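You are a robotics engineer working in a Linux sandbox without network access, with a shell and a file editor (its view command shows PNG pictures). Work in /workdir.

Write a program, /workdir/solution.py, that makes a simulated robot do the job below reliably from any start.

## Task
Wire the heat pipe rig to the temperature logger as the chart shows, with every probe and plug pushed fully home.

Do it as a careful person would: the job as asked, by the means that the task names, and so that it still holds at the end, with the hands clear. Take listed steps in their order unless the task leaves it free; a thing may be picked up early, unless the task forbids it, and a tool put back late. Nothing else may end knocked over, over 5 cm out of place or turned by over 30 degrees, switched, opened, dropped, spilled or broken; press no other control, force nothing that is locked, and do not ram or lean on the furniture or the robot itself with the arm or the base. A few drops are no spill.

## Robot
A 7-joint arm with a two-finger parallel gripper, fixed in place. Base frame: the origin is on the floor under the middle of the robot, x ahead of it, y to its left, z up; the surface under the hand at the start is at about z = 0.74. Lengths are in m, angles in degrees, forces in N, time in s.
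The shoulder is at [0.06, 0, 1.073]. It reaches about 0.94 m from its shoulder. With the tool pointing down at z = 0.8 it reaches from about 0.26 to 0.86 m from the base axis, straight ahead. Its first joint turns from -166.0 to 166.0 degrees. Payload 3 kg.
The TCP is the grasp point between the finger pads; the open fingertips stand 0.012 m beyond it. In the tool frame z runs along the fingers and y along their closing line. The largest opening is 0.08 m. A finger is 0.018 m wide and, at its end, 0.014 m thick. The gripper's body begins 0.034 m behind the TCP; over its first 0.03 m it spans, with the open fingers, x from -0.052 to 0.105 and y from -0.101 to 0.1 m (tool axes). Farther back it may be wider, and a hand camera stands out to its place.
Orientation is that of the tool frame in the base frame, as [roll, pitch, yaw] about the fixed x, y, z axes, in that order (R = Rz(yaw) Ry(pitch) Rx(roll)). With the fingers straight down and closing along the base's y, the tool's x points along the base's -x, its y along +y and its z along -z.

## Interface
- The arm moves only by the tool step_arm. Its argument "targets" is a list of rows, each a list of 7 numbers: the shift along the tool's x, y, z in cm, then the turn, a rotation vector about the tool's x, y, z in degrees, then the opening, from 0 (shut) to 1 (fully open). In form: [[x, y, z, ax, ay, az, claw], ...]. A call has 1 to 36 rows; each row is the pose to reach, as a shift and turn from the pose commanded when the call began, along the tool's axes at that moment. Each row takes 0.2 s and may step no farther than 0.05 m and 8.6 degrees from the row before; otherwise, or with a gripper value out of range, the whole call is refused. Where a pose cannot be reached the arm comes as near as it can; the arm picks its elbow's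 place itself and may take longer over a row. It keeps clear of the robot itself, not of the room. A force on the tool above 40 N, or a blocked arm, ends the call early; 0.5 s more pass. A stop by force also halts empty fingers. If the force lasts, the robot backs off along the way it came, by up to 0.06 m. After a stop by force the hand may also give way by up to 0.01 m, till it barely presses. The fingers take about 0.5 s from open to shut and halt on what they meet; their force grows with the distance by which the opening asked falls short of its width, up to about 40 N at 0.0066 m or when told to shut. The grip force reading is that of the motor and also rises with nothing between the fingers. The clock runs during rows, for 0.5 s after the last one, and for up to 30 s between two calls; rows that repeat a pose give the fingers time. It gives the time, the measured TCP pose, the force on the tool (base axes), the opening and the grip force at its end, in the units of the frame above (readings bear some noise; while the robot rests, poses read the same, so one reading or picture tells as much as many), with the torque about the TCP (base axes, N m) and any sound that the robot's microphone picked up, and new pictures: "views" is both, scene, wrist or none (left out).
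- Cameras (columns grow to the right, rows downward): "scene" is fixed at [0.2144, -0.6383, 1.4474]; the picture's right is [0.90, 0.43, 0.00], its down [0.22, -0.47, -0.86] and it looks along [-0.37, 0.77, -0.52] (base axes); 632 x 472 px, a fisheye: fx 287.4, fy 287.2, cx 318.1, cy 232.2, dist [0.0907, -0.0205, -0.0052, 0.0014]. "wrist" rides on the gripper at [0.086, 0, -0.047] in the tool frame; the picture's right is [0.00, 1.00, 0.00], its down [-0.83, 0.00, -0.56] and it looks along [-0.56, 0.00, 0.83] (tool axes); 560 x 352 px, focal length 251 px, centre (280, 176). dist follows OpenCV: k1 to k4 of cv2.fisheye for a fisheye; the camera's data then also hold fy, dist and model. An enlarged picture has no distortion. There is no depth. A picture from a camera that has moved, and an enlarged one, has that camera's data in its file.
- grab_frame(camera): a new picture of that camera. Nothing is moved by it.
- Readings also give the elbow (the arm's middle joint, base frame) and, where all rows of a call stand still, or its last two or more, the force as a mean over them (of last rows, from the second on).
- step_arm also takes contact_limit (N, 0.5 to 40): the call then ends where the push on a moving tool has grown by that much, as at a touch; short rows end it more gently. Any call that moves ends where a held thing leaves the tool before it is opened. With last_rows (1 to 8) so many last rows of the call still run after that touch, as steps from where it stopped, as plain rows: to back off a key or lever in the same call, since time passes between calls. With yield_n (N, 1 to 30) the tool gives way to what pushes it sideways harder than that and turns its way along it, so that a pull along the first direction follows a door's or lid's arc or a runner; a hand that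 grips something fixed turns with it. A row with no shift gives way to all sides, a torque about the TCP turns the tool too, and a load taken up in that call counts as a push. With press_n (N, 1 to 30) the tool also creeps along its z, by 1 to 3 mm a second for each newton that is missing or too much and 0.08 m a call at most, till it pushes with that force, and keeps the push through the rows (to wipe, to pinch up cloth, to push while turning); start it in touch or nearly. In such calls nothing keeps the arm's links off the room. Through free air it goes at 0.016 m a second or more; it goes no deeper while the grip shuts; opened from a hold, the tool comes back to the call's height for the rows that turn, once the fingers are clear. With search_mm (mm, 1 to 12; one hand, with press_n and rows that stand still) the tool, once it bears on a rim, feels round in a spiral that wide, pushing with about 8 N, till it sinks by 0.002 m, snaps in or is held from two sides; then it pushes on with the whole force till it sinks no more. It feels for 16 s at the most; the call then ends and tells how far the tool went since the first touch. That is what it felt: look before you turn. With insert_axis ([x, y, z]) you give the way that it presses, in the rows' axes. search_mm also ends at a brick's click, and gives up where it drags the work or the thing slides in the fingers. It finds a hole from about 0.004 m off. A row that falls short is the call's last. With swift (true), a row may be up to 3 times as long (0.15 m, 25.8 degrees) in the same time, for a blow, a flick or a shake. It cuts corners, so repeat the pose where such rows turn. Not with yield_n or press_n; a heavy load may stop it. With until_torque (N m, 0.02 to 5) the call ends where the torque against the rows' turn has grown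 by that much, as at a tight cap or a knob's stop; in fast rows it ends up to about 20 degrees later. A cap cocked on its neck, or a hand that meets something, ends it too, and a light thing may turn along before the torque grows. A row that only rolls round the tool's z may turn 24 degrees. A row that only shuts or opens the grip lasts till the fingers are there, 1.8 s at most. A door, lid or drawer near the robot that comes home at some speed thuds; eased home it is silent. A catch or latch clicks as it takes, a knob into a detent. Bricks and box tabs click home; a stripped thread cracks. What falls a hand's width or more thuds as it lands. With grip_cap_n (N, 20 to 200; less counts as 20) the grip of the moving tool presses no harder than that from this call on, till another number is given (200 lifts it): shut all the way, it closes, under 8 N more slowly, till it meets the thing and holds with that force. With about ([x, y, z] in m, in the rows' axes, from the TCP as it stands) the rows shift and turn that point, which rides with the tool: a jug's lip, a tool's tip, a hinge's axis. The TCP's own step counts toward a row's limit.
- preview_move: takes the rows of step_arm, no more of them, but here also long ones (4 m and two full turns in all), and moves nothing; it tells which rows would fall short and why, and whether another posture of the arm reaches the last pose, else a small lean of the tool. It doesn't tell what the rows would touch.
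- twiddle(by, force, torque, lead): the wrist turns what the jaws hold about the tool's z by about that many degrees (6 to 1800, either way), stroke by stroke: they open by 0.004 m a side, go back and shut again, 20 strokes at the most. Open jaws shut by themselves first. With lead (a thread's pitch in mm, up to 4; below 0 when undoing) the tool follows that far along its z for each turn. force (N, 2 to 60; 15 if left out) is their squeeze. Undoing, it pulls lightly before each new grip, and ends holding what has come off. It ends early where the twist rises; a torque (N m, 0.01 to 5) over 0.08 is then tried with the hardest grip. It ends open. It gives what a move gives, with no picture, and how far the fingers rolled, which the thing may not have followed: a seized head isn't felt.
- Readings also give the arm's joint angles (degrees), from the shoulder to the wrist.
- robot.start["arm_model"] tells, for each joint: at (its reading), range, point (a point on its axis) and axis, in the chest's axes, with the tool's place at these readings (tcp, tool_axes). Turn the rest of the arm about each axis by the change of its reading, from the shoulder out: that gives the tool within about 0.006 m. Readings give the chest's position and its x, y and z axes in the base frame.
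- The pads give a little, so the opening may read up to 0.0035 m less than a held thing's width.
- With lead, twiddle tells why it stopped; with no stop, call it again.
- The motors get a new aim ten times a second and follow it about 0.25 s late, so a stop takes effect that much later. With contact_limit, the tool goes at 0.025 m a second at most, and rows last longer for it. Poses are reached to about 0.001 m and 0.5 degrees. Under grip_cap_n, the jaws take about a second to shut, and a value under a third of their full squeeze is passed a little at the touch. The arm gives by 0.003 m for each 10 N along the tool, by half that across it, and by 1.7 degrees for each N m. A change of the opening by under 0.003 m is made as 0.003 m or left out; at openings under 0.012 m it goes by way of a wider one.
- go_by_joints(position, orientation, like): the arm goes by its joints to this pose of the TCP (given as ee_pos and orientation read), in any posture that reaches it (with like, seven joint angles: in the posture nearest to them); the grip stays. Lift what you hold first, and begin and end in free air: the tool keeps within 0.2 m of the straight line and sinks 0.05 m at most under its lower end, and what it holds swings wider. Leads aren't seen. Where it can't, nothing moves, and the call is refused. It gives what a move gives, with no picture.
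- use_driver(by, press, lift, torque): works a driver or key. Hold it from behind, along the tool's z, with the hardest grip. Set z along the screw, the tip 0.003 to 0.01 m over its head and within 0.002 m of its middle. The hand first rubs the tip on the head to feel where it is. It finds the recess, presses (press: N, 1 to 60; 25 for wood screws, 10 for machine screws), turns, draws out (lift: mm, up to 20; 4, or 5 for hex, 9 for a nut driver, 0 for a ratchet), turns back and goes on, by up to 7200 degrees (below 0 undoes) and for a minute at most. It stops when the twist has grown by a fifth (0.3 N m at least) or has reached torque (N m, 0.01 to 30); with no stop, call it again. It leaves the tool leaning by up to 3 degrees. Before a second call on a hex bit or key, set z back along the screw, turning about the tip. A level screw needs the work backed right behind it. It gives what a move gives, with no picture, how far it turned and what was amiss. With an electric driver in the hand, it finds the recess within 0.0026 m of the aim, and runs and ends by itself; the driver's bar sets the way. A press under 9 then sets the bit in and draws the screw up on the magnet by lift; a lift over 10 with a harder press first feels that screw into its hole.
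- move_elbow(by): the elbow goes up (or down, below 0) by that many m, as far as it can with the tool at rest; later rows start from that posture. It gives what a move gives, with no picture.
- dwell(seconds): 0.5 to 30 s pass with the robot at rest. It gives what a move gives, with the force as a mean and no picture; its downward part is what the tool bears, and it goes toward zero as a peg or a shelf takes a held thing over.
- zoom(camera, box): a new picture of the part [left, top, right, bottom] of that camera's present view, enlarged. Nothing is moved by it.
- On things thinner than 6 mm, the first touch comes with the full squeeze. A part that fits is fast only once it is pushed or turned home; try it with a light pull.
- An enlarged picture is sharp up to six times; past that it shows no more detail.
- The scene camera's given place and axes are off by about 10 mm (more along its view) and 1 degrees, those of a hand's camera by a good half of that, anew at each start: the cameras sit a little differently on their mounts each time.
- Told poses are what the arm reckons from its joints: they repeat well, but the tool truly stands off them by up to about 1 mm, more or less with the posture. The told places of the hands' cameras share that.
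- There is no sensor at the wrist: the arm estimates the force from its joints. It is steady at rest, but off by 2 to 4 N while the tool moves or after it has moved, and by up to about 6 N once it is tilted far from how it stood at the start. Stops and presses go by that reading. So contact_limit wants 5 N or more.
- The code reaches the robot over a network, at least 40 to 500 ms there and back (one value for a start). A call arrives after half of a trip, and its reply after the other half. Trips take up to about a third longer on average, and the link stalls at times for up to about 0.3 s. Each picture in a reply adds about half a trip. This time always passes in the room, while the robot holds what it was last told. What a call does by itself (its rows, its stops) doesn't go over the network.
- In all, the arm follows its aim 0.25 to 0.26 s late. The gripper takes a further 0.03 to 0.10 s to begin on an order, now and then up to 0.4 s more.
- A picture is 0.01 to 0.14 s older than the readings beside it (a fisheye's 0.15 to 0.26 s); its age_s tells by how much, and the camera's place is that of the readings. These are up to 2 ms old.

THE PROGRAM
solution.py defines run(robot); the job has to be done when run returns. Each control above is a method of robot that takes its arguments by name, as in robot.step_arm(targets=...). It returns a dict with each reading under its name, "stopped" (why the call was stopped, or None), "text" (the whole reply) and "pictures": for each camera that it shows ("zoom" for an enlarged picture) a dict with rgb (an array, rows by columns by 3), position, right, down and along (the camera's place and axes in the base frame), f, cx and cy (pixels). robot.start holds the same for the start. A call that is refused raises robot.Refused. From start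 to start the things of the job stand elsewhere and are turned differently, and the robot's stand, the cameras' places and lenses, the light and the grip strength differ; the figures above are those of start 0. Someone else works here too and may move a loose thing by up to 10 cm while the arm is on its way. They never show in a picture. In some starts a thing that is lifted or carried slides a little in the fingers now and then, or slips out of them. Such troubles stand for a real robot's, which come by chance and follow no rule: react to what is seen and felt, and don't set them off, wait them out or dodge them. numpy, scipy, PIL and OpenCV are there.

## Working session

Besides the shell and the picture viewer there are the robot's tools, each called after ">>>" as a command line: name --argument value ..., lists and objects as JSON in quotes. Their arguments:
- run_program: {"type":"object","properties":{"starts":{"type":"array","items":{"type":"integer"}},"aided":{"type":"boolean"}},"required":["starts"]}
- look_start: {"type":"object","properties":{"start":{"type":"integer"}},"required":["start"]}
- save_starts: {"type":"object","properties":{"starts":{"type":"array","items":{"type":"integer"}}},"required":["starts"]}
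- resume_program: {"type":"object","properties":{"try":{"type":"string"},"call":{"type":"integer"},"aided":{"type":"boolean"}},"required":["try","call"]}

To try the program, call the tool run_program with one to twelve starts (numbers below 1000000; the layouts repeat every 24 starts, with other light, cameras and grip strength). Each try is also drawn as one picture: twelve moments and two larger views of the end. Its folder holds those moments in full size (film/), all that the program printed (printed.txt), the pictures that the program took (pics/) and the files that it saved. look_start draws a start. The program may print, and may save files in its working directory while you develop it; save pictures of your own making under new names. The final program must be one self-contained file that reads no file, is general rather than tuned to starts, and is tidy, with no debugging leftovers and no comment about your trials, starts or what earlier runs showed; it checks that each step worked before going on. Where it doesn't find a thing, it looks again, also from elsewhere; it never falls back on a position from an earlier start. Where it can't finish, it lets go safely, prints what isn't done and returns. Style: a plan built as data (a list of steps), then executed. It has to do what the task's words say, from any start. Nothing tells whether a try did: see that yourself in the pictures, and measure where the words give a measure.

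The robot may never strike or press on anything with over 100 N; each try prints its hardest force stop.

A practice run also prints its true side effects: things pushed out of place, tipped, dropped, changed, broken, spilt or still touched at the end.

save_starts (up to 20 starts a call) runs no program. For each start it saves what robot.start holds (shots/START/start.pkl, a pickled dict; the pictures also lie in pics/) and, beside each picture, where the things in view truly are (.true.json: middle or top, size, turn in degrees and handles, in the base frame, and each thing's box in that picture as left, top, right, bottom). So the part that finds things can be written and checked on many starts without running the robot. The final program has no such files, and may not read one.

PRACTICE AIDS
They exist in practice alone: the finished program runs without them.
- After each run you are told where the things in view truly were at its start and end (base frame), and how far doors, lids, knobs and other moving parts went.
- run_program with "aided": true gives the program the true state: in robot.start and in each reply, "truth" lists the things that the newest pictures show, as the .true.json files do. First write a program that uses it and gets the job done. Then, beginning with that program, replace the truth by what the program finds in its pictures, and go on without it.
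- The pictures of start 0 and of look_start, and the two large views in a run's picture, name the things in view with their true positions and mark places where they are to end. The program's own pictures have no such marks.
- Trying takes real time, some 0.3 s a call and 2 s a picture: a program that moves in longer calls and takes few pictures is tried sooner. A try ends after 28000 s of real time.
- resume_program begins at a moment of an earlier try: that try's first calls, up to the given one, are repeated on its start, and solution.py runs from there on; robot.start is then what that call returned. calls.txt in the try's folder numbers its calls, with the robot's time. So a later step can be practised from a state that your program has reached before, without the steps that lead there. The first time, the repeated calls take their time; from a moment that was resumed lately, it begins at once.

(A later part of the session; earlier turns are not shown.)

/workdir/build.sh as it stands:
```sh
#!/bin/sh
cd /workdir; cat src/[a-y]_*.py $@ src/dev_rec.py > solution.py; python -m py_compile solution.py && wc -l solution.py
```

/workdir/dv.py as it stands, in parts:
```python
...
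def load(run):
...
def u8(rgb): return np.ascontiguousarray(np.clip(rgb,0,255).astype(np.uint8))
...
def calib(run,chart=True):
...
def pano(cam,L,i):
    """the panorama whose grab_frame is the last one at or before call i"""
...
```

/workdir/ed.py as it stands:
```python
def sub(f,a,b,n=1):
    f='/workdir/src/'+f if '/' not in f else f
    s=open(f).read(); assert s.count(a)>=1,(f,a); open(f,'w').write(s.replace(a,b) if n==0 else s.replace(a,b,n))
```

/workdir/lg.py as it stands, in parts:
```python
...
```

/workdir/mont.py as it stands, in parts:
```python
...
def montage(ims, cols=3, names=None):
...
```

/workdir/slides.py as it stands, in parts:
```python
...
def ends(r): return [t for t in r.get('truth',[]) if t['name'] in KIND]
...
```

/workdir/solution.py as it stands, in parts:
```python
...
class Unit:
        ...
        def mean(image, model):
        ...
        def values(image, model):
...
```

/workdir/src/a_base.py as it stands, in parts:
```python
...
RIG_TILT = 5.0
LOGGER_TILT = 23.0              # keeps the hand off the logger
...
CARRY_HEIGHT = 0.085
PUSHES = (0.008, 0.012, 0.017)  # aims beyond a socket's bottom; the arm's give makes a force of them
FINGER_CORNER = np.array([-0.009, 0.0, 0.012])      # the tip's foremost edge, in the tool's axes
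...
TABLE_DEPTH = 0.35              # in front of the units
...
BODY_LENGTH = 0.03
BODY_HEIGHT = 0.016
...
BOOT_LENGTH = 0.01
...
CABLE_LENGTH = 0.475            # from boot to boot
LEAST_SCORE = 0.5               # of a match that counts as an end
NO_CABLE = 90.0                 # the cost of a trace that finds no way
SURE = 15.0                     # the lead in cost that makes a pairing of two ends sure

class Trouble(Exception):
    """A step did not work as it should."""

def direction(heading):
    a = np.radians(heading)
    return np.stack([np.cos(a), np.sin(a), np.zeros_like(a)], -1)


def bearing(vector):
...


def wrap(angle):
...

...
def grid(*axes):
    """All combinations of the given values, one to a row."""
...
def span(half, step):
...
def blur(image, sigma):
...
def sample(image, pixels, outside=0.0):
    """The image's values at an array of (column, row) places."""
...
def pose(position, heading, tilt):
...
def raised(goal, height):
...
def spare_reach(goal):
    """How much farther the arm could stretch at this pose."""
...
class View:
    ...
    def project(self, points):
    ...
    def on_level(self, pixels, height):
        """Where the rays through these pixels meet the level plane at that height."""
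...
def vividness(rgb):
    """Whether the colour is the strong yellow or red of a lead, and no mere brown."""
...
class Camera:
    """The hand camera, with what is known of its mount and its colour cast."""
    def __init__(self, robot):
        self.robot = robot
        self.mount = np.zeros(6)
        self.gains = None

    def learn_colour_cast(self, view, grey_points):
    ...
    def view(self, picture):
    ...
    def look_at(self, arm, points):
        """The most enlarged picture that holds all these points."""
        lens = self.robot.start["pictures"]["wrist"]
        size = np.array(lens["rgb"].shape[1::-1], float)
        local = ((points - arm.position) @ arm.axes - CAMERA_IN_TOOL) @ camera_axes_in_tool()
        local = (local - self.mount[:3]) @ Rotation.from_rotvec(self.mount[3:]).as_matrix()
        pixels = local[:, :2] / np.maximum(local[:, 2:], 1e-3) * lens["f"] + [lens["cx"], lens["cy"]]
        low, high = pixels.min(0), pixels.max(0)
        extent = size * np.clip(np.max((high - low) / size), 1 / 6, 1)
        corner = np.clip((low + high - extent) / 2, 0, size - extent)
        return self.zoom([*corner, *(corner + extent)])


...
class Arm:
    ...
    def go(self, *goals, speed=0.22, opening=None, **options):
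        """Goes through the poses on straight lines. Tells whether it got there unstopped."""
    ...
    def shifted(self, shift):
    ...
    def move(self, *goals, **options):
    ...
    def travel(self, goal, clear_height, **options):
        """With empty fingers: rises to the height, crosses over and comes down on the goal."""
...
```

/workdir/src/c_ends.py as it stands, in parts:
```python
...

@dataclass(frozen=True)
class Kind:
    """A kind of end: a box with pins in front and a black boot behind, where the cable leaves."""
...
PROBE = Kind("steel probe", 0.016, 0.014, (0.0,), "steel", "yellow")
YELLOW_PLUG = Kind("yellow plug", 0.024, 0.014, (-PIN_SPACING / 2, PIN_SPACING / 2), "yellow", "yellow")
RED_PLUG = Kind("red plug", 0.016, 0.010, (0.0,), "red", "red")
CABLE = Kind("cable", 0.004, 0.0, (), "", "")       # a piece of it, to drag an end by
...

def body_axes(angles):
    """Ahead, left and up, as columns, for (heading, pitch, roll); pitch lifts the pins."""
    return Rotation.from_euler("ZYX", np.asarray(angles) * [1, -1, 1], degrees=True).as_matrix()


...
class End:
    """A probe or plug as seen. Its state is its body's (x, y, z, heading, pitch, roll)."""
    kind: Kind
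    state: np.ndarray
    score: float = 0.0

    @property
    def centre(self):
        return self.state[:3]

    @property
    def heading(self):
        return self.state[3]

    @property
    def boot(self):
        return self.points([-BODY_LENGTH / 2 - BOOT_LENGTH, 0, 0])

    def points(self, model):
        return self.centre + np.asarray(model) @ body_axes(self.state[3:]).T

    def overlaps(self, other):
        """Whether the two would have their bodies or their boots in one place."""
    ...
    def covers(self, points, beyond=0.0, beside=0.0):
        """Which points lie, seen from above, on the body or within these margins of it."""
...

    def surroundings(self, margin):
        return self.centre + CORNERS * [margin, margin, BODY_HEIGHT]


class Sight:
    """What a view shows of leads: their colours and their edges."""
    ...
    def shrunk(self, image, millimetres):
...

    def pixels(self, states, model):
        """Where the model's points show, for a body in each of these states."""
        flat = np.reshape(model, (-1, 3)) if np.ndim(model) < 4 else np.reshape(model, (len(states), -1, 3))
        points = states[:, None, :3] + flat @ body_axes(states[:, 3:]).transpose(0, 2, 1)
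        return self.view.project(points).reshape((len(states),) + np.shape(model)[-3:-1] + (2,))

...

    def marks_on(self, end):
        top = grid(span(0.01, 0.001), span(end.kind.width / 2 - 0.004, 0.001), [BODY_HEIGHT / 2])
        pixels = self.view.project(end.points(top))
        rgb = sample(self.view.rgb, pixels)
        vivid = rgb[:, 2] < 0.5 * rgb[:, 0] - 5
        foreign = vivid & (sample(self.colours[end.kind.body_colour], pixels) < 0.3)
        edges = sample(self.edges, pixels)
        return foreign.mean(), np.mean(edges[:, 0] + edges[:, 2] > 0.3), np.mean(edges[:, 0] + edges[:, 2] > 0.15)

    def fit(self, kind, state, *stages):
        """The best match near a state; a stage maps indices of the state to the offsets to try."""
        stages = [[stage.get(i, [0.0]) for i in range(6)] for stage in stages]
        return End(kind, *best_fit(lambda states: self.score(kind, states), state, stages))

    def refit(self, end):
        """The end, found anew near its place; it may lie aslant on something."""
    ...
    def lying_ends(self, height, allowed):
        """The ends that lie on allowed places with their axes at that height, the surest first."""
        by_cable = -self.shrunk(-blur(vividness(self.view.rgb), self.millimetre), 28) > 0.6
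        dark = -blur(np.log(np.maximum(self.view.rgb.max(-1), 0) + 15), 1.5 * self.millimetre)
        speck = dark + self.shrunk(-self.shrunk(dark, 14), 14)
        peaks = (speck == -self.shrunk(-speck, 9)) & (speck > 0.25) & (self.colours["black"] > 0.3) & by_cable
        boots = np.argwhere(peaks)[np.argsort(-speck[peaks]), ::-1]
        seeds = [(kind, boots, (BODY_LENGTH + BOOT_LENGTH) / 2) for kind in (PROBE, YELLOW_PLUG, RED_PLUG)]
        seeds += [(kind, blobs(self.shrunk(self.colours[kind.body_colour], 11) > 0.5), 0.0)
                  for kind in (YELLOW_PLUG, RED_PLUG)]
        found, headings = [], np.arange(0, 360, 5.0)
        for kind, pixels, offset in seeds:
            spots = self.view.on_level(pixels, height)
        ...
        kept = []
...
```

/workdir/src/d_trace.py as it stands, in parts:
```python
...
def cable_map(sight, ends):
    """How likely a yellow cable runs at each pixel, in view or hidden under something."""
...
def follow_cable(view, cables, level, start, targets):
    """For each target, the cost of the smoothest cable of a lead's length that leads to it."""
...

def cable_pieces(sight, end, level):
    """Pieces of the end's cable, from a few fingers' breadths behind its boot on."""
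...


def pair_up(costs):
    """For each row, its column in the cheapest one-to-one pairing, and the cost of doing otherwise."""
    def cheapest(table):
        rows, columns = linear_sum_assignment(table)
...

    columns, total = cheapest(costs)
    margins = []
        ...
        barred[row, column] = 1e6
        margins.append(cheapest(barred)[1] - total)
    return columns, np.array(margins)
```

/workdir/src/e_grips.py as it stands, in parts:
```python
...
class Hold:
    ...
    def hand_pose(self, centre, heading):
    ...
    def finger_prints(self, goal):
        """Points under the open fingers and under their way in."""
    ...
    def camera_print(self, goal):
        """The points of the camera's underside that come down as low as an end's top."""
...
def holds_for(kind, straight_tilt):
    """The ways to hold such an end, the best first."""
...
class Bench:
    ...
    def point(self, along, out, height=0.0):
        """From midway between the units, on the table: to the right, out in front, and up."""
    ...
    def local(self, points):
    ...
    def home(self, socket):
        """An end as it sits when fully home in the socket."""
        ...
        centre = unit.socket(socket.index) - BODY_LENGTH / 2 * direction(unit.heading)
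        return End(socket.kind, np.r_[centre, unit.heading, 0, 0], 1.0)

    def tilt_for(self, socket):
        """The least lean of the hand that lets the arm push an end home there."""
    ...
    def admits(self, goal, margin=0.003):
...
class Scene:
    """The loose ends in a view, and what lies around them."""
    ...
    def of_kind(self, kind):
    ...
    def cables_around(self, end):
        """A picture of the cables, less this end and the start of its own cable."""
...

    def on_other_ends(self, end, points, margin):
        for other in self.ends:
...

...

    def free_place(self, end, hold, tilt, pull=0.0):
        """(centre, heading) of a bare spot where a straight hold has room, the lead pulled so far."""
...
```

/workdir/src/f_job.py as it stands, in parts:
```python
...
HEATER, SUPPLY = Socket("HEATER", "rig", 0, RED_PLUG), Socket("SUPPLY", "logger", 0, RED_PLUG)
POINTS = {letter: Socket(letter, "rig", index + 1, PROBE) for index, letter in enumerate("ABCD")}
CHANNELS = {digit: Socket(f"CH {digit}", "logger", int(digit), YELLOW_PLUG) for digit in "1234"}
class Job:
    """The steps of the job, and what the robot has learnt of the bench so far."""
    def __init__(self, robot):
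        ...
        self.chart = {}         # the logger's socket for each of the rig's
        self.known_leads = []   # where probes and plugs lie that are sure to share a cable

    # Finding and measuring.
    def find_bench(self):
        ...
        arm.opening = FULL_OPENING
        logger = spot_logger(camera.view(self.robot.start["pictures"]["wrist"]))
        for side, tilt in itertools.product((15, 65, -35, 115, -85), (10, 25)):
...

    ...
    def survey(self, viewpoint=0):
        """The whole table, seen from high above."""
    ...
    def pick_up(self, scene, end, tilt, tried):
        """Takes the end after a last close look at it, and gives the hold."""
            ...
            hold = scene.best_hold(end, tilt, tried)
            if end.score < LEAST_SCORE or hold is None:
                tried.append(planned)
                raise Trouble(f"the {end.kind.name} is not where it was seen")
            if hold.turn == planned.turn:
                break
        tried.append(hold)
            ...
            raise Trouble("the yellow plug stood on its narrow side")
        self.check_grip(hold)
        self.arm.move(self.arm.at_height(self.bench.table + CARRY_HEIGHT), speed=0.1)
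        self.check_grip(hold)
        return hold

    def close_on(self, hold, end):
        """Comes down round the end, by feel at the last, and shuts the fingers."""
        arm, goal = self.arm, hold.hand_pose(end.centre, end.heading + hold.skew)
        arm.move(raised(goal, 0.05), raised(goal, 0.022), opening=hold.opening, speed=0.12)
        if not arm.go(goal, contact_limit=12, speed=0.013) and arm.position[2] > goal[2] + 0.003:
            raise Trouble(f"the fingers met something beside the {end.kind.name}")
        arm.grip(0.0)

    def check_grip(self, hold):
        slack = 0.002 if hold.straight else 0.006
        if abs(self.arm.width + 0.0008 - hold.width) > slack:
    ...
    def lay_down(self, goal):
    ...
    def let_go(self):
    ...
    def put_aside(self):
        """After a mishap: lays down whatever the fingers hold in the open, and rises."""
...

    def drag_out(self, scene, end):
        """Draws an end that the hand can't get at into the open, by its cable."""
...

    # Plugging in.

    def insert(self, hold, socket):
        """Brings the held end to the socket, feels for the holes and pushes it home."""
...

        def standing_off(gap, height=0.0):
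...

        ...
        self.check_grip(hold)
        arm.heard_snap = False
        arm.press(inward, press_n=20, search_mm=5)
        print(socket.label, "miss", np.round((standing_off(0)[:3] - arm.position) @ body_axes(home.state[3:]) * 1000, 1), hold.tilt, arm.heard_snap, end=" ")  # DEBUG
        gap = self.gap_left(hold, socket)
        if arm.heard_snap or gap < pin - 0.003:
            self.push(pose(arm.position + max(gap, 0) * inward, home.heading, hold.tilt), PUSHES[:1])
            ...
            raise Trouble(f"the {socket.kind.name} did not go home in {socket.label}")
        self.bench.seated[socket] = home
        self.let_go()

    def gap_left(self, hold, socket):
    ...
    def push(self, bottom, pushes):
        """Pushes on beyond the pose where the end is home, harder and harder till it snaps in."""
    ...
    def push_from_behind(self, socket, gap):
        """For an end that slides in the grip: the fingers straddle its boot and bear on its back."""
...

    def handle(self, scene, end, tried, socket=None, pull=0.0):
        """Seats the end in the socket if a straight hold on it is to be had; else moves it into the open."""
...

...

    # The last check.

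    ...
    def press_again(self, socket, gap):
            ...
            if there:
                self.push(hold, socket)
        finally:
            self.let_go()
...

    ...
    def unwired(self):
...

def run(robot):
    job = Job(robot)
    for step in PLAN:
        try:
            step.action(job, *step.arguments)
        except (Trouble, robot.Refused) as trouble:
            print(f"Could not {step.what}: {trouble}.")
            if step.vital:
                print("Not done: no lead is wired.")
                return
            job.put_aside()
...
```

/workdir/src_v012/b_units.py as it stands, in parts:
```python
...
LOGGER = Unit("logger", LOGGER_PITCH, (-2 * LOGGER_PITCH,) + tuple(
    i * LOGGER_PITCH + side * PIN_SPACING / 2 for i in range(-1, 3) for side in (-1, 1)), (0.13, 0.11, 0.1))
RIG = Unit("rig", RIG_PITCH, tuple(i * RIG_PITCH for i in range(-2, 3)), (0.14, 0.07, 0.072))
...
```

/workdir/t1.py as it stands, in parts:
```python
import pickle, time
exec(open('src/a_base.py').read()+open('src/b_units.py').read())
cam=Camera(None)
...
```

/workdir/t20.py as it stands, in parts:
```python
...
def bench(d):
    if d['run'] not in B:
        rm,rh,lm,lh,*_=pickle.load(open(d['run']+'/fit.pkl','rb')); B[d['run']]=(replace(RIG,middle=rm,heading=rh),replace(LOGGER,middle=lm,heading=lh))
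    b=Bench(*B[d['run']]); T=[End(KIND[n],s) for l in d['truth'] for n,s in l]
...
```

View /workdir/v/a.png

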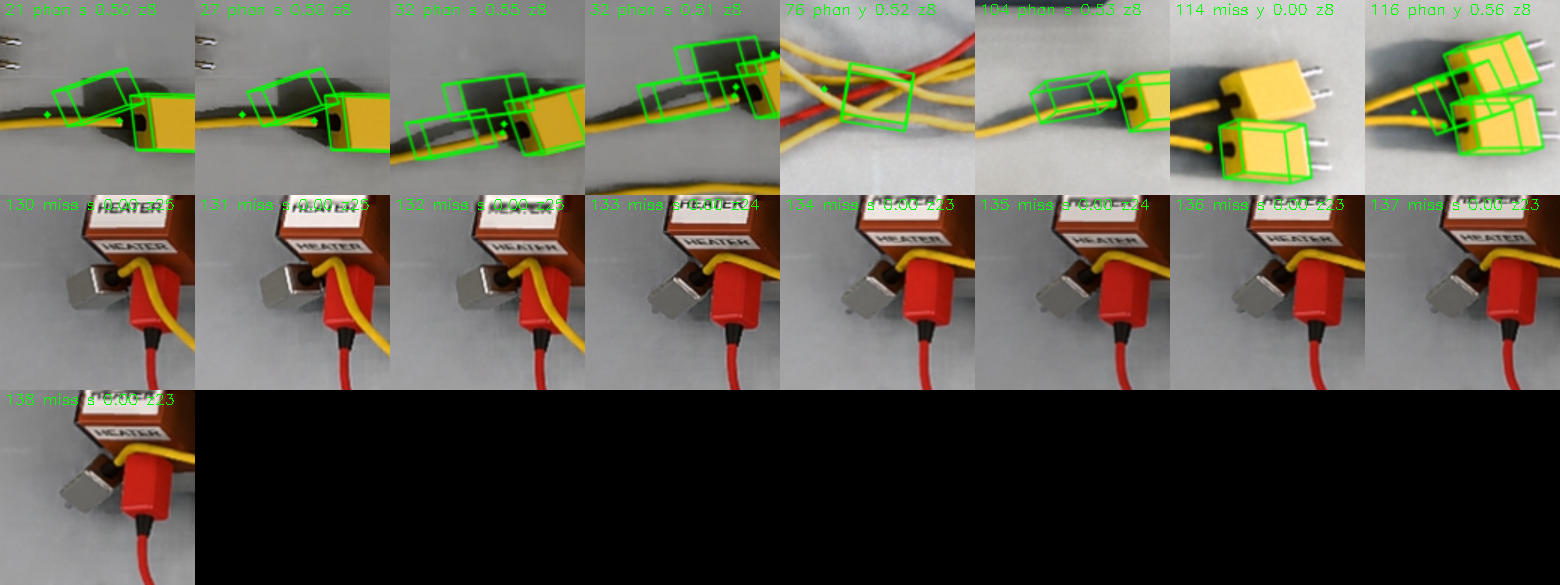

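```bash
cd /workdir && cp -r src src_v016 && python - <<'E'
from ed import sub
def between(f,a,b,new):
    s=open('src/'+f).read(); i=s.index(a); j=s.index(b,i) if b else len(s); open('src/'+f,'w').write(s[:i]+new+s[j:])
# ---- base
sub('a_base.py','PUSHES = (0.008, 0.012, 0.017)  #','PUSHES = (0.008, 0.012)         #')
sub('a_base.py','''LEAST_SCORE = 0.5               # of a match that counts as an end
''','''LEASH = 0.4                     # how far an end is taken from the seated one of its lead
LEAST_SCORE = 0.58              # of a match that counts as an end
''')
sub('a_base.py','''SURE = 15.0 ''','''UNSEEN = 30.0                   # the cost of a partner that is not in view
SURE = 15.0 ''')
sub('a_base.py','''def direction(heading):''','''class Covered(Trouble):
    """A cable lies over the end that was to be taken."""


def direction(heading):''')
# ---- ends
between('c_ends.py','    def marks_on(self','    def fit(self, kind','''    def marks_on(self, end):
        top = grid(span(0.01, 0.001), span(end.kind.width / 2 - 0.004, 0.001), [BODY_HEIGHT / 2]).reshape(21, -1, 3)
        pixels = self.view.project(end.points(top))
        rgb = sample(blur(self.view.rgb, 0.4 * self.millimetre), pixels)
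        foreign = vividness(rgb) * (sample(self.colours[end.kind.body_colour], pixels) < 0.3)
        light = np.log(rgb[..., :2].mean(-1) + 25)
        lines = np.abs(cv2.Laplacian(light, -1))[1:-1, 1:-1]
        return foreign.mean(), np.mean(lines > 0.03), np.mean(lines > 0.06)

    def shows_cable_on(self, end):
        """Whether a cable lies on the end's top: by its colour, or by its rims where both are yellow."""
        marks = self.marks_on(end)
        return marks[0] > 0.04 or end.kind is YELLOW_PLUG and marks[2] > 0.1

''')
between('c_ends.py','        by_cable = ','        found, headings','''        by_cable = -self.shrunk(-blur(vividness(self.view.rgb), self.millimetre), 28) > 0.6
        dark = -blur(np.log(np.maximum(self.view.rgb.max(-1), 0) + 15), 1.5 * self.millimetre)
        speck = dark + self.shrunk(-self.shrunk(dark, 14), 14)
        boots = self.peaks(speck, (speck > 0.25) & (self.colours["black"] > 0.3) & by_cable)
        seeds = [(kind, boots, (BODY_LENGTH + BOOT_LENGTH) / 2) for kind in (PROBE, YELLOW_PLUG, RED_PLUG)]
        for kind in (YELLOW_PLUG, RED_PLUG):
            patch = blur(self.colours[kind.body_colour], 5 * self.millimetre)
            seeds.append((kind, self.peaks(patch, patch > 0.7), 0.0))
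''')
sub('c_ends.py','''    def pixels(self, states, model):''','''    def peaks(self, image, where):
        """The pixels where the image is higher than all around, the highest first."""
        found = where & (image == -self.shrunk(-image, 9))
        return np.argwhere(found)[np.argsort(-image[found]), ::-1]

    def pixels(self, states, model):''')
sub('c_ends.py','''    def surroundings(self''','''    def lies_as(self, other):
        return np.linalg.norm((self.centre - other.centre)[:2]) < 0.008 and abs(wrap(self.heading - other.heading)) < 15

    def surroundings(self''')
sub('c_ends.py','''def body_axes(''','''def lying(kind, centre, heading):
    return End(kind, np.r_[centre, heading, 0.0, 0.0])


def body_axes(''')
# ---- trace
between('d_trace.py','def cable_pieces','def pair_up','''def cable_pieces(sight, end, level, length):
    """Pieces of the end's cable, from its boot on, as far as it is seen to run."""
    colour = blur(sight.colours[end.kind.cable_colour], sight.millimetre)
    place, heading, pieces = sight.view.on_level(sight.view.project(end.boot), level), end.heading + 180, []
    for _ in range(int(length / 0.005)):
        headings = heading + span(27, 3)
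        ahead = place + direction(headings)[:, None] * np.array([[0.004], [0.008], [0.012]])
        shares = sample(colour, sight.view.project(ahead)).mean(1) - np.abs(headings - heading) / 150
        if shares.max() < 0.2:
            break
        heading = headings[np.argmax(shares)]
        place = place + 0.005 * direction(heading)
        pieces.append(lying(CABLE, place, heading + 180))
    return pieces


''')
# ---- grips
sub('e_grips.py','''        return End(socket.kind, np.r_[centre, unit.heading, 0, 0], 1.0)
''','''        return lying(socket.kind, centre, unit.heading)
''')
between('e_grips.py','    def on_other_ends',None,'''    def neighbour_at(self, end, points, margin):
        """An end other than this one whose body, pins or boot lie under any of the points; or None."""
        for other in self.ends:
            if np.any(np.linalg.norm(other.centre - points, axis=1) < 0.045) and not other.overlaps(end):
                if np.any(other.covers(points, 0.003 + margin, margin) | other.covers(points, 0.011 + margin, margin - 0.004)):
                    return other
        return None

    def in_the_way(self, end, hold, margin=0.001):
        goal = hold.hand_pose(end.centre, end.heading + hold.skew)
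        return self.neighbour_at(end, np.vstack([hold.finger_prints(goal), hold.camera_print(goal)]), margin)

    def is_free(self, end):
        hold = self.best_hold(end, usual_tilt(end.kind))
        return hold is not None and self.in_the_way(end, hold) is None

    def best_hold(self, end, tilt, tried=()):
        """The hold that meets least on its way down, preferring those not tried yet; or None."""
        cables, options = self.cables_around(end), []
        for plain, skew in itertools.product(holds_for(end.kind, tilt), span(30, 5)):
            hold = replace(plain, skew=skew)
            goal = hold.hand_pose(end.centre, end.heading + skew)
            if self.bench.admits(goal):
                cover = self.cover(cables, hold.finger_prints(goal))
                cost = hold.cost + (skew / 9) ** 2 + 8 * bool(self.in_the_way(end, hold))
                cost += 6 * cover + 2 * (hold.gap < 0.004 and cover > 0.01)
                cost += sum(2.0 * (old.turn == hold.turn) + 1.0 * (replace(old, skew=0) == plain)
                            for old in tried if old.width != CABLE.width)
                options.append((cost, hold))
        return cheapest(options)

    def crowding(self, cables, laid):
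        """The cost of what lies where an end is to be laid, and where its cable would then run."""
        bed = laid.points(grid(np.linspace(-0.025, 0.03, 12), np.linspace(-1, 1, 7) * (laid.kind.width / 2 + 0.004), [0]))
        return 25 * self.cover(cables, bed), bed

    def free_place(self, end, hold, tilt, wish, anchors):
        """The end as it would lie on a bare spot where a straight hold has room; or None."""
        bench, cables, options = self.bench, self.cables_around(end), []
        along, _ = bench.local(end.centre)
        side = np.sign(wrap(end.heading - bench.heading)) or 1
        for shift, out, turn in grid(span(0.15, 0.015), np.arange(0.16, TABLE_DEPTH - 0.07, 0.008), [90, 70]):
            laid = lying(end.kind, bench.point(along + shift, out, BODY_HEIGHT / 2), bench.heading + side * turn)
            way = laid.centre - end.centre
            gain = way @ direction(end.heading)
            if gain >= wish.pull and np.linalg.norm(way) >= wish.away and abs(along + shift) < 0.5:
                if all(np.linalg.norm(laid.boot - anchor.boot) < LEASH for anchor in anchors):
                    options.append((15 * np.linalg.norm(way) + 15 * max(-gain, 0), laid))
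        best, straight = (np.inf, None), holds_for(end.kind, tilt)[0]
        for cost, laid in sorted(options, key=lambda option: option[0]):
            if cost > best[0]:
                break
            goal, regrip = (h.hand_pose(laid.centre, laid.heading) for h in (hold, straight))
            prints = np.vstack([straight.finger_prints(regrip), hold.finger_prints(goal)])
            cost += 25 * self.cover(cables, laid.bed) + 6 * self.cover(cables, prints)
            taken = np.vstack([laid.bed, prints, straight.camera_print(regrip), hold.camera_print(goal)])
            cost += 10 * bool(self.neighbour_at(end, taken, 0.006))
            cost += 6 * bool(self.neighbour_at(end, trailing_cable(laid, end), 0.008))
            if cost < best[0] and bench.admits(goal) and bench.admits(regrip) and spare_reach(regrip) > 0.025:
                best = (cost, laid)
        return best[1]

    def cable_grip(self, end, tried):
        """(piece, hold, length of cable to the end) for the handiest piece of the end's cable; or None."""
        cables, options = self.cables_around(end), []
        pieces = cable_pieces(self.sight, end, self.bench.table + 0.003, 0.25)
        misses = sum(old.width == CABLE.width for old in tried) % 3
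        for k, plain, skew in itertools.product(range(5, len(pieces)), holds_for(CABLE, 0), span(40, 20)):
            piece, hold = pieces[k], replace(plain, skew=skew)
            goal = hold.hand_pose(piece.centre, piece.heading + skew)
            if self.bench.admits(goal) and not self.in_the_way(piece, hold, 0.003):
                beside = replace(hold, width=0.01, play=hold.play - 0.006, skew=0)
                cost = abs(k - 7 - 6 * misses) / 10 + abs(skew) / 30
                cost += 40 * self.cover(cables, beside.finger_prints(beside.hand_pose(piece.centre, piece.heading)))
                options.append((cost, (piece, hold, 0.005 * k + 0.03)))
        return cheapest(options)

    def drag_goal(self, end, grip, length):
        """Where to take the hand from its grip on the cable, so that the end trails to a bare spot; or None."""
        bench, cables, options = self.bench, self.cables_around(end), []
        for heading, way in grid(np.arange(0, 360, 15), [0.06, 0.09, 0.12, 0.16]):
            goal = pose(grip[:3] + way * direction(heading), *grip[3:])
            along, out = bench.local(goal[:3])
            moved = np.linalg.norm((end.centre - goal[:3])[:2]) - length
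            if 0.12 < out < TABLE_DEPTH - 0.05 and bench.admits(goal):
                toward = bearing(end.centre - goal[:3])
                trailed = lying(end.kind, end.centre - max(moved, 0) * direction(toward), toward)
                cost = 10 * way + 4 * abs(along) + 150 * max(0.05 - moved, 0) + 25 * self.cover(cables, trailed.bed)
                cost += 40 * max(0.14 - bench.local(trailed.centre)[1], 0)
                cost += 4 * bool(self.neighbour_at(end, np.vstack([trailed.bed, goal[:3]]), 0.012))
                options.append((cost, goal))
        return cheapest(options)

    def far_end(self, end):
        """A stand-in for the unseen other end of this one's lead, where the cable is lost from sight."""
        last = cable_pieces(self.sight, end, self.bench.table + 0.003, CABLE_LENGTH - 0.03)[-1:] or [end]
        ahead = last[0].heading + 180
        return lying(end.kind, last[0].centre + (BODY_LENGTH / 2 + BOOT_LENGTH) * direction(ahead), ahead)


def trailing_cable(laid, end):
    """Points where the cable will fall when the end is laid there: straight back, or toward where it ran."""
    behind = np.arange(0.03, 0.15, 0.01)[:, None]
    former = end.centre - 0.25 * direction(end.heading)
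    return np.vstack([laid.centre - behind * direction(heading) for heading in (laid.heading, bearing(laid.centre - former))])
''')
between('e_grips.py','    def crowding','    def free_place','')
sub('c_ends.py','''    def points(self, model):''','''    @property
    def bed(self):
        """Points of the table that it takes up, with a margin."""
        return self.points(grid(np.linspace(-0.025, 0.03, 12), np.linspace(-1, 1, 7) * (self.kind.width / 2 + 0.004), [0]))

    def points(self, model):''')
sub('e_grips.py','''@dataclass
class Bench:''','''def usual_tilt(kind):
    return RIG_TILT if kind is PROBE else LOGGER_TILT


def cheapest(options):
    """Of (cost, choice) pairs, the choice that costs least; None if there is none."""
    return min(options, key=lambda option: option[0], default=(0, None))[1]


@dataclass(frozen=True)
class Wish:
    """What is asked of the place where an end is laid down."""
    pull: float = -0.06         # at least so far ahead, which draws its lead along
    away: float = 0.0           # at least so far from where it lay


@dataclass
class Bench:''')
sub('d_trace.py','def cheapest(table)','def pairing(table)'); sub('d_trace.py','= cheapest(costs)','= pairing(costs)'); sub('d_trace.py','cheapest(barred)','pairing(barred)')
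# ---- job
sub('f_job.py','''        self.known_leads = []   # where probes and plugs lie that are sure to share a cable
''','''        self.known_leads = []   # probes and plugs that are sure to share a cable
''')
sub('f_job.py','if end.score < LEAST_SCORE or hold is None:','if end.score < LEAST_SCORE - 0.08 or hold is None:')
sub('f_job.py','''            if hold.turn == planned.turn:
''','''            if scene.sight.shows_cable_on(end) and sum(old.width == CABLE.width for old in tried) < 2:
                raise Covered(f"a cable lies on the {end.kind.name}")
            if hold.turn == planned.turn:
''')
between('f_job.py','    def drag_out','    # Plugging in.','''    def drag(self, scene, end, tried):
        """Draws an end that can't be taken as it lies into the open, by its cable."""
        arm, choice = self.arm, scene.cable_grip(end, tried)
        tried.append(holds_for(CABLE, 0)[0])
        if choice is None:
            raise Trouble(f"the {end.kind.name} lies out of the hand's reach")
        piece, hold, length = choice
        grip = hold.hand_pose(piece.centre, piece.heading + hold.skew)
        goal = scene.drag_goal(end, grip, length)
        if goal is None:
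            raise Trouble(f"there is no free place for the {end.kind.name}")
        arm.travel(raised(grip, 0.05), self.bench.table + 0.15)
        self.close_on(hold, piece)
        print("drag", end.kind.name, np.round(self.bench.local(end.centre), 3), np.round(self.bench.local(grip[:3]), 3), np.round(self.bench.local(goal[:3]), 3), hold.skew, arm.width)  # DEBUG
        if not 0.001 < arm.width < 0.006:
            raise Trouble("the fingers missed the cable")
        arm.go(raised(grip, 0.022), raised(goal, 0.022), raised(goal, 0.008), contact_limit=9)
        self.let_go()

''')
between('f_job.py','        gap = self.gap_left(hold, socket)\n','        self.bench.seated[socket] = home','''        self.check_grip(hold)
        gap = self.gap_left(hold, socket)
        if arm.heard_snap or gap < pin - 0.003:
            self.push(pose(arm.position + max(gap, 0) * inward, home.heading, hold.tilt), PUSHES[:1])
            if not arm.heard_snap and self.gap_left(hold, socket) < pin - 0.006:
                self.push_from_behind(socket, min(gap, pin - 0.006))
                if not arm.heard_snap:
                    arm.grip(socket.kind.width + 0.008)
                    arm.move(standing_off(0.004), speed=0.03)
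                    arm.grip(0.0)
        print()  # DEBUG
        if not arm.heard_snap:
            arm.move(arm.shifted(-0.03 * inward), waiting, speed=0.04)
            raise Trouble(f"the {socket.kind.name} did not go home in {socket.label}")
''')
between('f_job.py','    def handle(self','    # The last check.','''    def carry(self, scene, end, tried, socket=None, wish=Wish()):
        """Takes the end and seats it; lays it down in the open if that is wished or the hold isn't straight."""
        bench = self.bench
        tilt = bench.tilt_for(socket) if socket else usual_tilt(end.kind)
        hold = self.pick_up(scene, end, tilt, tried)
        if socket and hold.straight and wish == Wish():
            self.insert(hold, socket)
            laid = bench.seated[socket]
        else:
            anchors = [other for other in self.waiting_ends() if other.kind.cable_colour == end.kind.cable_colour
                       and np.linalg.norm(other.boot - end.boot) < CABLE_LENGTH]
            laid = scene.free_place(end, hold, tilt, wish, anchors) or scene.free_place(end, hold, tilt, Wish(-0.2), anchors)
            if laid is None:
                raise Trouble(f"there is no free place for the {end.kind.name}")
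            print("moved", end.kind.name, hold.turn, hold.skew, wish.pull, wish.away, np.round(bench.local(end.centre), 3), np.round(bench.local(laid.centre), 3))  # DEBUG
            self.lay_down(hold.hand_pose(laid.centre, laid.heading))
        self.known_leads = [[laid if old is end else old for old in lead] for lead in self.known_leads]
        tried.clear()

    def work_on(self, scene, end, tried, socket=None, wish=Wish()):
        """One go at an end: carries it if it can be had, or else does one thing to get at it."""
        hold = scene.best_hold(end, self.bench.tilt_for(socket) if socket else usual_tilt(end.kind))
        neighbour = hold and scene.in_the_way(end, hold, 0.001 + 0.003 * min(len(tried), 2))
        if neighbour and scene.is_free(neighbour):
            print("neighbour", end=" ")  # DEBUG
            end, socket, wish = neighbour, None, Wish(away=0.04)
        try:
            if hold is None or not end.score or len(tried) % 4 == 3:
                self.drag(scene, end, tried)
            else:
                try:
                    self.carry(scene, end, tried, socket, wish)
                except Covered:
                    print("covered", end=" ")  # DEBUG
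                    self.drag(scene, end, tried)
        except Trouble as trouble:
            print(f"Trying again: {trouble}.")
            self.put_aside()

    # Whole leads.

    def clear_faces(self):
        """Moves the ends that lie close under the sockets out into the open."""
        bench, tried = self.bench, []
        for _ in range(10):
            scene = self.survey()
            places = {end: bench.local(end.centre) for end in scene.ends}
            close = [end for end, (along, out) in places.items() if out < 0.09 and abs(along) < 0.36]
            if not close or len(tried) > 4:
                return
            self.work_on(scene, max(close, key=lambda end: places[end][1]), tried)

    def waiting_ends(self):
        """The seated ends whose leads are still loose at the other end."""
        seated = self.bench.seated
        return [seated.get(a) or seated.get(b) for a, b in self.chart.items() if (a in seated) != (b in seated)]

    def red_leads(self, scene):
        """(end for the rig, end for the logger, certainty) of the red lead; an unseen end is None."""
        seated = [self.bench.seated.get(socket) for socket in (HEATER, SUPPLY)]
        loose = sorted(scene.of_kind(RED_PLUG)[:seated.count(None)], key=lambda end: self.bench.local(end.centre)[0])
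        return [(*(end or (loose.pop(0) if loose else None) for end in seated), np.inf)]

    def yellow_leads(self, scene):
        """(probe, plug, certainty) of each yellow lead that is not yet wired; an unseen end is None."""
        count = len(set(self.unwired()) - {HEATER})
        probes, plugs = ([end for end in self.waiting_ends() + scene.ends if end.kind is kind][:count]
                         for kind in (PROBE, YELLOW_PLUG))
        cables, costs = cable_map(scene.sight, scene.ends), np.full((count, count), UNSEEN)
        for row, probe in enumerate(probes):
            costs[row, :len(plugs)] = follow_cable(scene.view, cables, self.bench.table + 0.003, probe, plugs)
        print("   costs", np.round(costs).astype(int).tolist(), end=" ")  # DEBUG
        for (row, probe), (column, plug) in itertools.product(enumerate(probes), enumerate(plugs)):
            costs[row, column] -= 25 * any(probe.lies_as(a) and plug.lies_as(b) for a, b in self.known_leads)
        columns, margins = pair_up(costs)
        print(np.round(np.minimum(margins, 999)))  # DEBUG
        probes, plugs = probes + [None] * count, plugs + [None] * count
        leads = [(probe, plugs[column], margin) for probe, column, margin in zip(probes, columns, margins)]
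        self.known_leads = [(probe, plug) for probe, plug, margin in leads if probe and plug and margin > SURE]
        return leads

    def connect(self, rig_socket):
        """Puts one lead between this socket and the one that the chart names for it."""
        bench, sockets = self.bench, (rig_socket, self.chart[rig_socket])
        tried, viewpoint, detours = [], 0, 0
        for _ in range(18):
            if rig_socket not in self.unwired():
                return
            scene = self.survey(viewpoint)
            leads = self.red_leads(scene) if rig_socket is HEATER else self.yellow_leads(scene)
            singles = [a or b for a, b, _ in leads if bool(a) != bool(b)]
            fitting = [lead for lead in leads if all(
                end is bench.seated[socket] if socket in bench.seated else end in scene.ends
                for end, socket in zip(lead, sockets))]
            if not fitting or singles and len(tried) % 4 == 2:
                viewpoint += 1
                if singles and viewpoint > 1:
                    self.work_on(scene, scene.far_end(singles[viewpoint % len(singles)]), tried)
                continue
            fitting.sort(key=lambda lead: sum(bench.local(end.centre)[1] for end in lead[:2]))
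            *ends, certainty = fitting[len(tried) // 5 % len(fitting)]
            side, wish = int(rig_socket in bench.seated), Wish()
            if detours < 4 and side == 0 and not self.within_reach(ends[1]):
                wish = Wish(pull=0.05)
            elif detours < 4 and sockets[1 - side] in bench.seated and certainty < SURE:
                wish = Wish(pull=-0.1, away=0.07)       # so that the cables part and can be told apart
            detours += wish != Wish()
            self.work_on(scene, ends[side], tried, sockets[side], wish)
        if rig_socket in self.unwired():
            raise Trouble(f"{sockets[0].label} is not wired to {sockets[1].label}")

    def within_reach(self, end):
        hold = holds_for(end.kind, LOGGER_TILT)[0]
        return end not in self.bench.seated.values() and spare_reach(hold.hand_pose(end.centre, end.heading)) > 0.03

''')
sub('f_job.py','''        return end not in self.bench.seated.values() and spare_reach''','''        return end in self.bench.seated.values() or spare_reach''')
sub('f_job.py','''                self.push(hold, socket)
        finally''','''                arm.heard_snap = False
                self.push(hold.hand_pose(home.centre, home.heading), PUSHES)
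        finally''')
sub('a_base.py','''        lens = self.robot.start["pictures"]["wrist"]
''','''        lens = self.lens
''')
sub('a_base.py','''        self.mount = np.zeros(6)
        self.gains = None
''','''        self.lens = (robot.start["pictures"] or robot.grab_frame(camera="wrist")["pictures"])["wrist"]
        self.mount = np.zeros(6)
        self.gains = None
''')
sub('f_job.py','camera.view(self.robot.start["pictures"]["wrist"])','camera.view(camera.lens)')
E
./build.sh; python -m pyflakes solution.py 2>/dev/null | head; timeout 570 python t20.py "range(0,139)" | cut -c1-600
```

```text
1681 solution.py
969 miss 9 phantom 0 [0.61 0.7  0.73 0.83] 140
130 miss s 0.00 z25; 131 miss s 0.00 z25; 132 miss s 0.00 z25; 133 miss s 0.00 z24; 134 miss s 0.00 z23; 135 miss s 0.00 z24; 136 miss s 0.00 z23; 137 miss s 0.00 z23; 138 miss s 0.00 z23
```

```bash
cd /workdir && cat > mkexp.py <<'E'
"""mkexp.py RUN 'seated labels' 'code' -> exp.py, builds"""
import sys,pickle,os,textwrap
rm,rh,lm,lh,mount,gains,_=pickle.load(open('runs/'+sys.argv[1]+'/fit.pkl','rb'))
open('exp.py','w').write(f'''

def run(robot):
    job = Job(robot); arm = job.arm
    bench = job.bench = Bench(replace(RIG, middle=np.array({rm.tolist()}), heading={float(rh)}), replace(LOGGER, middle=np.array({lm.tolist()}), heading={float(lh)}))
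    job.camera.mount = np.array({mount.tolist()}); job.camera.gains = np.array({gains.tolist()}, np.float32)
    job.chart = {{HEATER: SUPPLY}} | {{POINTS[a]: CHANNELS[b] for a, b in zip("ABCD", "2143")}}
    for s in [HEATER, SUPPLY, *POINTS.values(), *CHANNELS.values()]:
        if s.label.replace(" ", "") in {sys.argv[2].split()!r}: bench.seated[s] = bench.home(s)
'''+textwrap.indent(sys.argv[3],'    ')+'\n')
os.system('./build.sh exp.py')
E
python mkexp.py 015_start21 '' 'job.connect(HEATER); job.survey()'
```

```text
1691 solution.py
```

>>> resume_program --try "015_start21" --call 87 --aided true

```text
start 21: the program ran to its end; ended at 303 s after 92 calls; force stops 0; side effects: none; picture: runs/017_start21/film.png
truly, at the start (base frame, m): heater lead middle [0.61, 0.192, 0.744]; red plug middle [0.494, 0.408, 0.748], turned 17.0 degrees; red plug middle [0.79, 0.014, 0.748], turned -139.0 degrees; thermocouple lead middle [0.573, 0.276, 0.743]; steel probe middle [0.393, 0.458, 0.748], turned 37.0 degrees; yellow plug middle [0.754, 0.094, 0.748], turned -143.0 degrees; thermocouple lead middle [0.713, 0.232, 0.743]; steel probe middle [0.534, 0.424, 0.748], turned 43.0 degrees; yellow plug middle [0.891, 0.04, 0.748], turned -137.0 degrees; thermocouple lead middle [0.545, 0.18, 0.743]; steel probe middle [0.355, 0.36, 0.748], turned 47.0 degrees; yellow plug middle [0.736, 0.0, 0.748], turned -133.0 degrees; thermocouple lead middle [0.526, 0.09, 0.743]; steel probe middle [0.333, 0.267, 0.748], turned 47.0 degrees; yellow plug middle [0.719, -0.088, 0.748], turned -133.0 degrees
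truly, at the end (base frame, m): heater lead middle [0.546, 0.307, 0.757]; red plug middle [0.491, 0.498, 0.782], turned -45.0 degrees; red plug middle [0.742, 0.247, 0.782], turned -45.0 degrees; thermocouple lead middle [0.602, 0.294, 0.743]; steel probe middle [0.397, 0.454, 0.748], turned 50.0 degrees; yellow plug middle [0.759, 0.099, 0.748], turned -166.0 degrees; thermocouple lead middle [0.55, 0.251, 0.744]; steel probe middle [0.36, 0.431, 0.748], turned 47.0 degrees; yellow plug middle [0.723, 0.053, 0.748], turned -148.0 degrees; thermocouple lead middle [0.593, 0.081, 0.743]; steel probe middle [0.436, 0.283, 0.748], turned 41.0 degrees; yellow plug middle [0.796, -0.034, 0.748], turned -89.0 degrees; thermocouple lead middle [0.525, 0.088, 0.743]; steel probe middle [0.333, 0.267, 0.748], turned 47.0 degrees; yellow plug middle [0.719, -0.088, 0.748], turned -131.0 degrees
covered drag red plug [-0.275  0.157] [-0.123  0.192] [-0.003  0.192] 0 0.0056
moved red plug -90 0 -0.06 0.0 [-0.163  0.183] [-0.178  0.248]
HEATER miss [ 1.9  0.7 -0.5] 5.0 False -> -0.8 25 True 
SUPPLY miss [-4.4  1.1 -0.9] 23.0 True -> 0.0 22 True
```

```bash
cd /workdir && cat > sv.py <<'E'
"""sv.py RUN FITRUN [lo hi cols scale]: the surveys of a run"""
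from dv import *
from mont import montage
L=pickle.load(open('runs/'+sys.argv[1]+'/rec.pkl','rb'))
fit='runs/'+sys.argv[2]
if not os.path.exists(fit+'/fit.pkl'): calib(fit)
rm,rh,lm,lh,mount,gains,_=pickle.load(open(fit+'/fit.pkl','rb'))
cam=Camera.__new__(Camera); cam.mount=mount; cam.gains=gains
lo,hi,cols,sc=(list(map(float,sys.argv[3:]))+[0,99,2,0.6][len(sys.argv)-3:])
ks=[i for i,x in enumerate(L) if x[0]=='grab_frame' and 'panorama' in x[1]][int(lo):int(hi)]
ims=[cv2.resize(u8(pano(cam,L,k)[0].rgb[::-1,::-1][300:920,230:1480])[:,:,::-1],None,fx=sc,fy=sc,interpolation=cv2.INTER_AREA) for k in ks]
cv2.imwrite('v/a.png',montage(ims,int(cols),[str(k) for k in ks]))
E
python sv.py 017_start21 015_start21; python lg.py runs/017_start21 8 22 | cut -c1-200
```

```text
10 step_arm on>carry>pick_up>look_closely>step t146.6 [0.3933, 0.3911, 0.839] [179.8, 4.9, -66.8] F[2.0, 1.9, 0.4] w0.0799
11 zoom work_on>carry>pick_up>look_closely
12 step_arm work_on>drag>step t153.0 [0.4738, 0.2674, 0.8891] [179.9, 14.3, 150.7] F[0.9, 3.3, 1.0] w0.0799
13 step_arm work_on>drag>step t154.6 [0.4786, 0.2608, 0.8029] [179.9, 14.9, 142.8] F[2.4, 1.6, -0.7] w0.0799
14 step_arm work_on>drag>close_on>step t156.5 [0.4788, 0.2605, 0.7748] [179.9, 14.9, 142.9] F[-0.2, 1.4, 0.5] w0.0218
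15 step_arm work_on>drag>close_on>step t159.2 [0.4792, 0.2607, 0.754] [179.9, 14.9, 142.9] F[-1.0, 2.6, 3.9] w0.022
16 step_arm work_on>drag>close_on>grip>step t165.3 [0.4789, 0.2608, 0.754] [179.9, 14.9, 142.9] F[-0.1, 1.7, 2.6] w0.0056 | mean force: [-0.18, 1.83, 2.63]
17 step_arm work_on>drag>step t172.4 [0.5634, 0.1759, 0.761] [179.9, 14.9, 142.9] F[2.4, 2.3, 1.0] w0.0056
18 step_arm work_on>drag>let_go>grip>step t173.9 [0.5634, 0.1759, 0.761] [179.9, 14.9, 142.9] F[2.7, 2.3, 1.0] w0.0146 | mean force: [2.59, 2.3, 1.05]
19 step_arm work_on>drag>let_go>step t175.5 [0.5631, 0.1757, 0.8212] [179.9, 14.8, 142.9] F[2.2, 1.9, -0.1] w0.0146
20 step_arm survey>step t179.2 [0.5573, 0.1929, 1.2029] [179.9, -16.0, -135.2] F[1.0, 0.9, 0.5] w0.0797 | mean force: [0.92, 1.01, 0.51]
21 grab_fram survey>panorama
```

View /workdir/v/a.png

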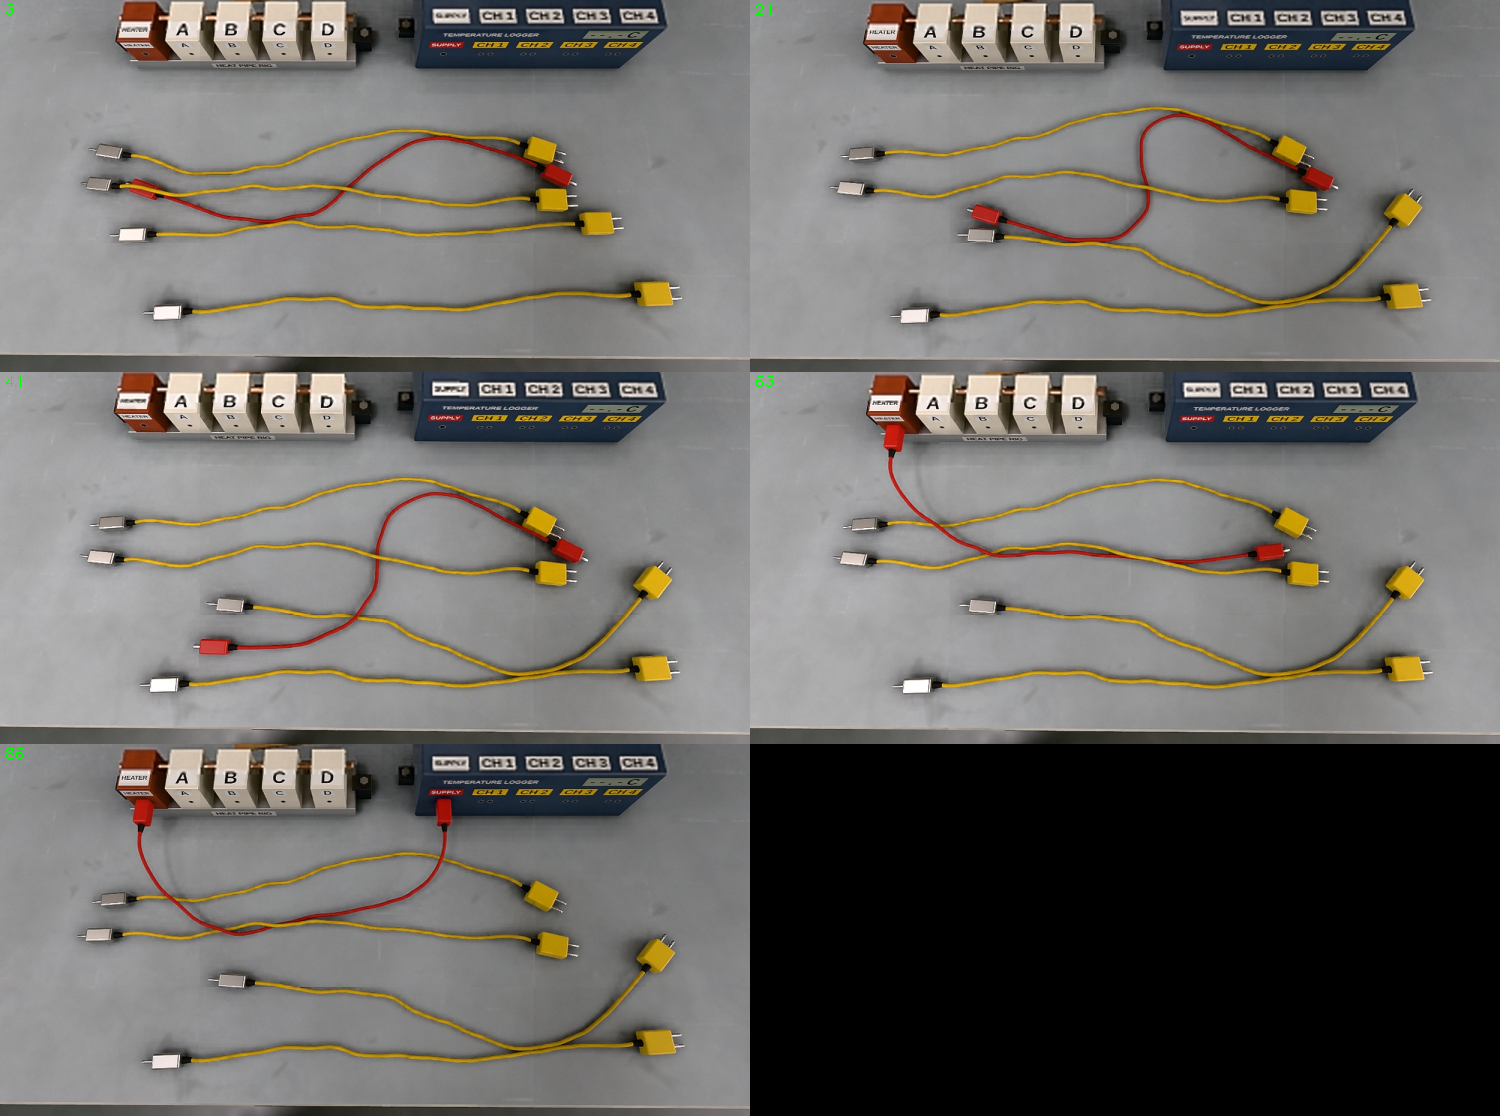

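```bash
cd /workdir && python - <<'E'
from ed import sub
sub('e_grips.py','''                beside = replace(hold, width=0.01, play=hold.play - 0.006, skew=0)
                cost = abs(k - 7 - 6 * misses) / 10 + abs(skew) / 30
                cost += 40 * self.cover(cables, beside.finger_prints(beside.hand_pose(piece.centre, piece.heading)))
''','''                beside = plain.finger_prints(plain.hand_pose(piece.centre, piece.heading))
                cost = abs(k - 7 - 6 * misses) / 10 + abs(skew) / 30 + 40 * self.cover(cables, beside)
''')
E
python - <<'E'
from dv import *
L=pickle.load(open('runs/017_start21/rec.pkl','rb'))
rm,rh,lm,lh,mount,gains,_=pickle.load(open('runs/015_start21/fit.pkl','rb'))
cam=Camera.__new__(Camera); cam.mount=mount; cam.gains=gains
b=Bench(replace(RIG,middle=rm,heading=rh),replace(LOGGER,middle=lm,heading=lh))
for k in (21,41,86):
    v,t=pano(cam,L,k); sc=Scene(b,Sight(v,b.point(0,0.15)))
    pr,pl=(sorted(sc.of_kind(K),key=lambda e:b.local(e.centre)[1]) for K in (PROBE,YELLOW_PLUG))
    cab=cable_map(sc.sight,sc.ends)
    print(np.round([follow_cable(v,cab,b.table+.003,p,pl) for p in pr]).tolist(),[round(float(b.local(e.centre)[1]),3) for e in pl])
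E
python mkexp.py 015_start21 'HEATER SUPPLY' '
tried = []
for _ in range(3):
    scene = job.survey()
    singles = [a or b for a, b, _ in job.yellow_leads(scene) if bool(a) != bool(b)]
    if not singles: break
    job.work_on(scene, scene.far_end(singles[0]), tried)
job.survey(); job.doubtful_ends()'
```

```text
[[4.0, 90.0, 90.0, 90.0], [90.0, 5.0, 90.0, 90.0], [90.0, 90.0, 6.0, 29.0], [90.0, 90.0, 29.0, 3.0]] [0.106, 0.167, 0.176, 0.268]
[[4.0, 90.0, 90.0, 90.0], [90.0, 4.0, 90.0, 90.0], [90.0, 90.0, 5.0, 29.0], [90.0, 90.0, 29.0, 3.0]] [0.106, 0.167, 0.176, 0.268]
[[5.0, 17.0, 90.0, 90.0], [90.0, 4.0, 90.0, 90.0], [90.0, 90.0, 6.0, 29.0], [90.0, 90.0, 30.0, 4.0]] [0.106, 0.164, 0.176, 0.268]
1697 solution.py
```

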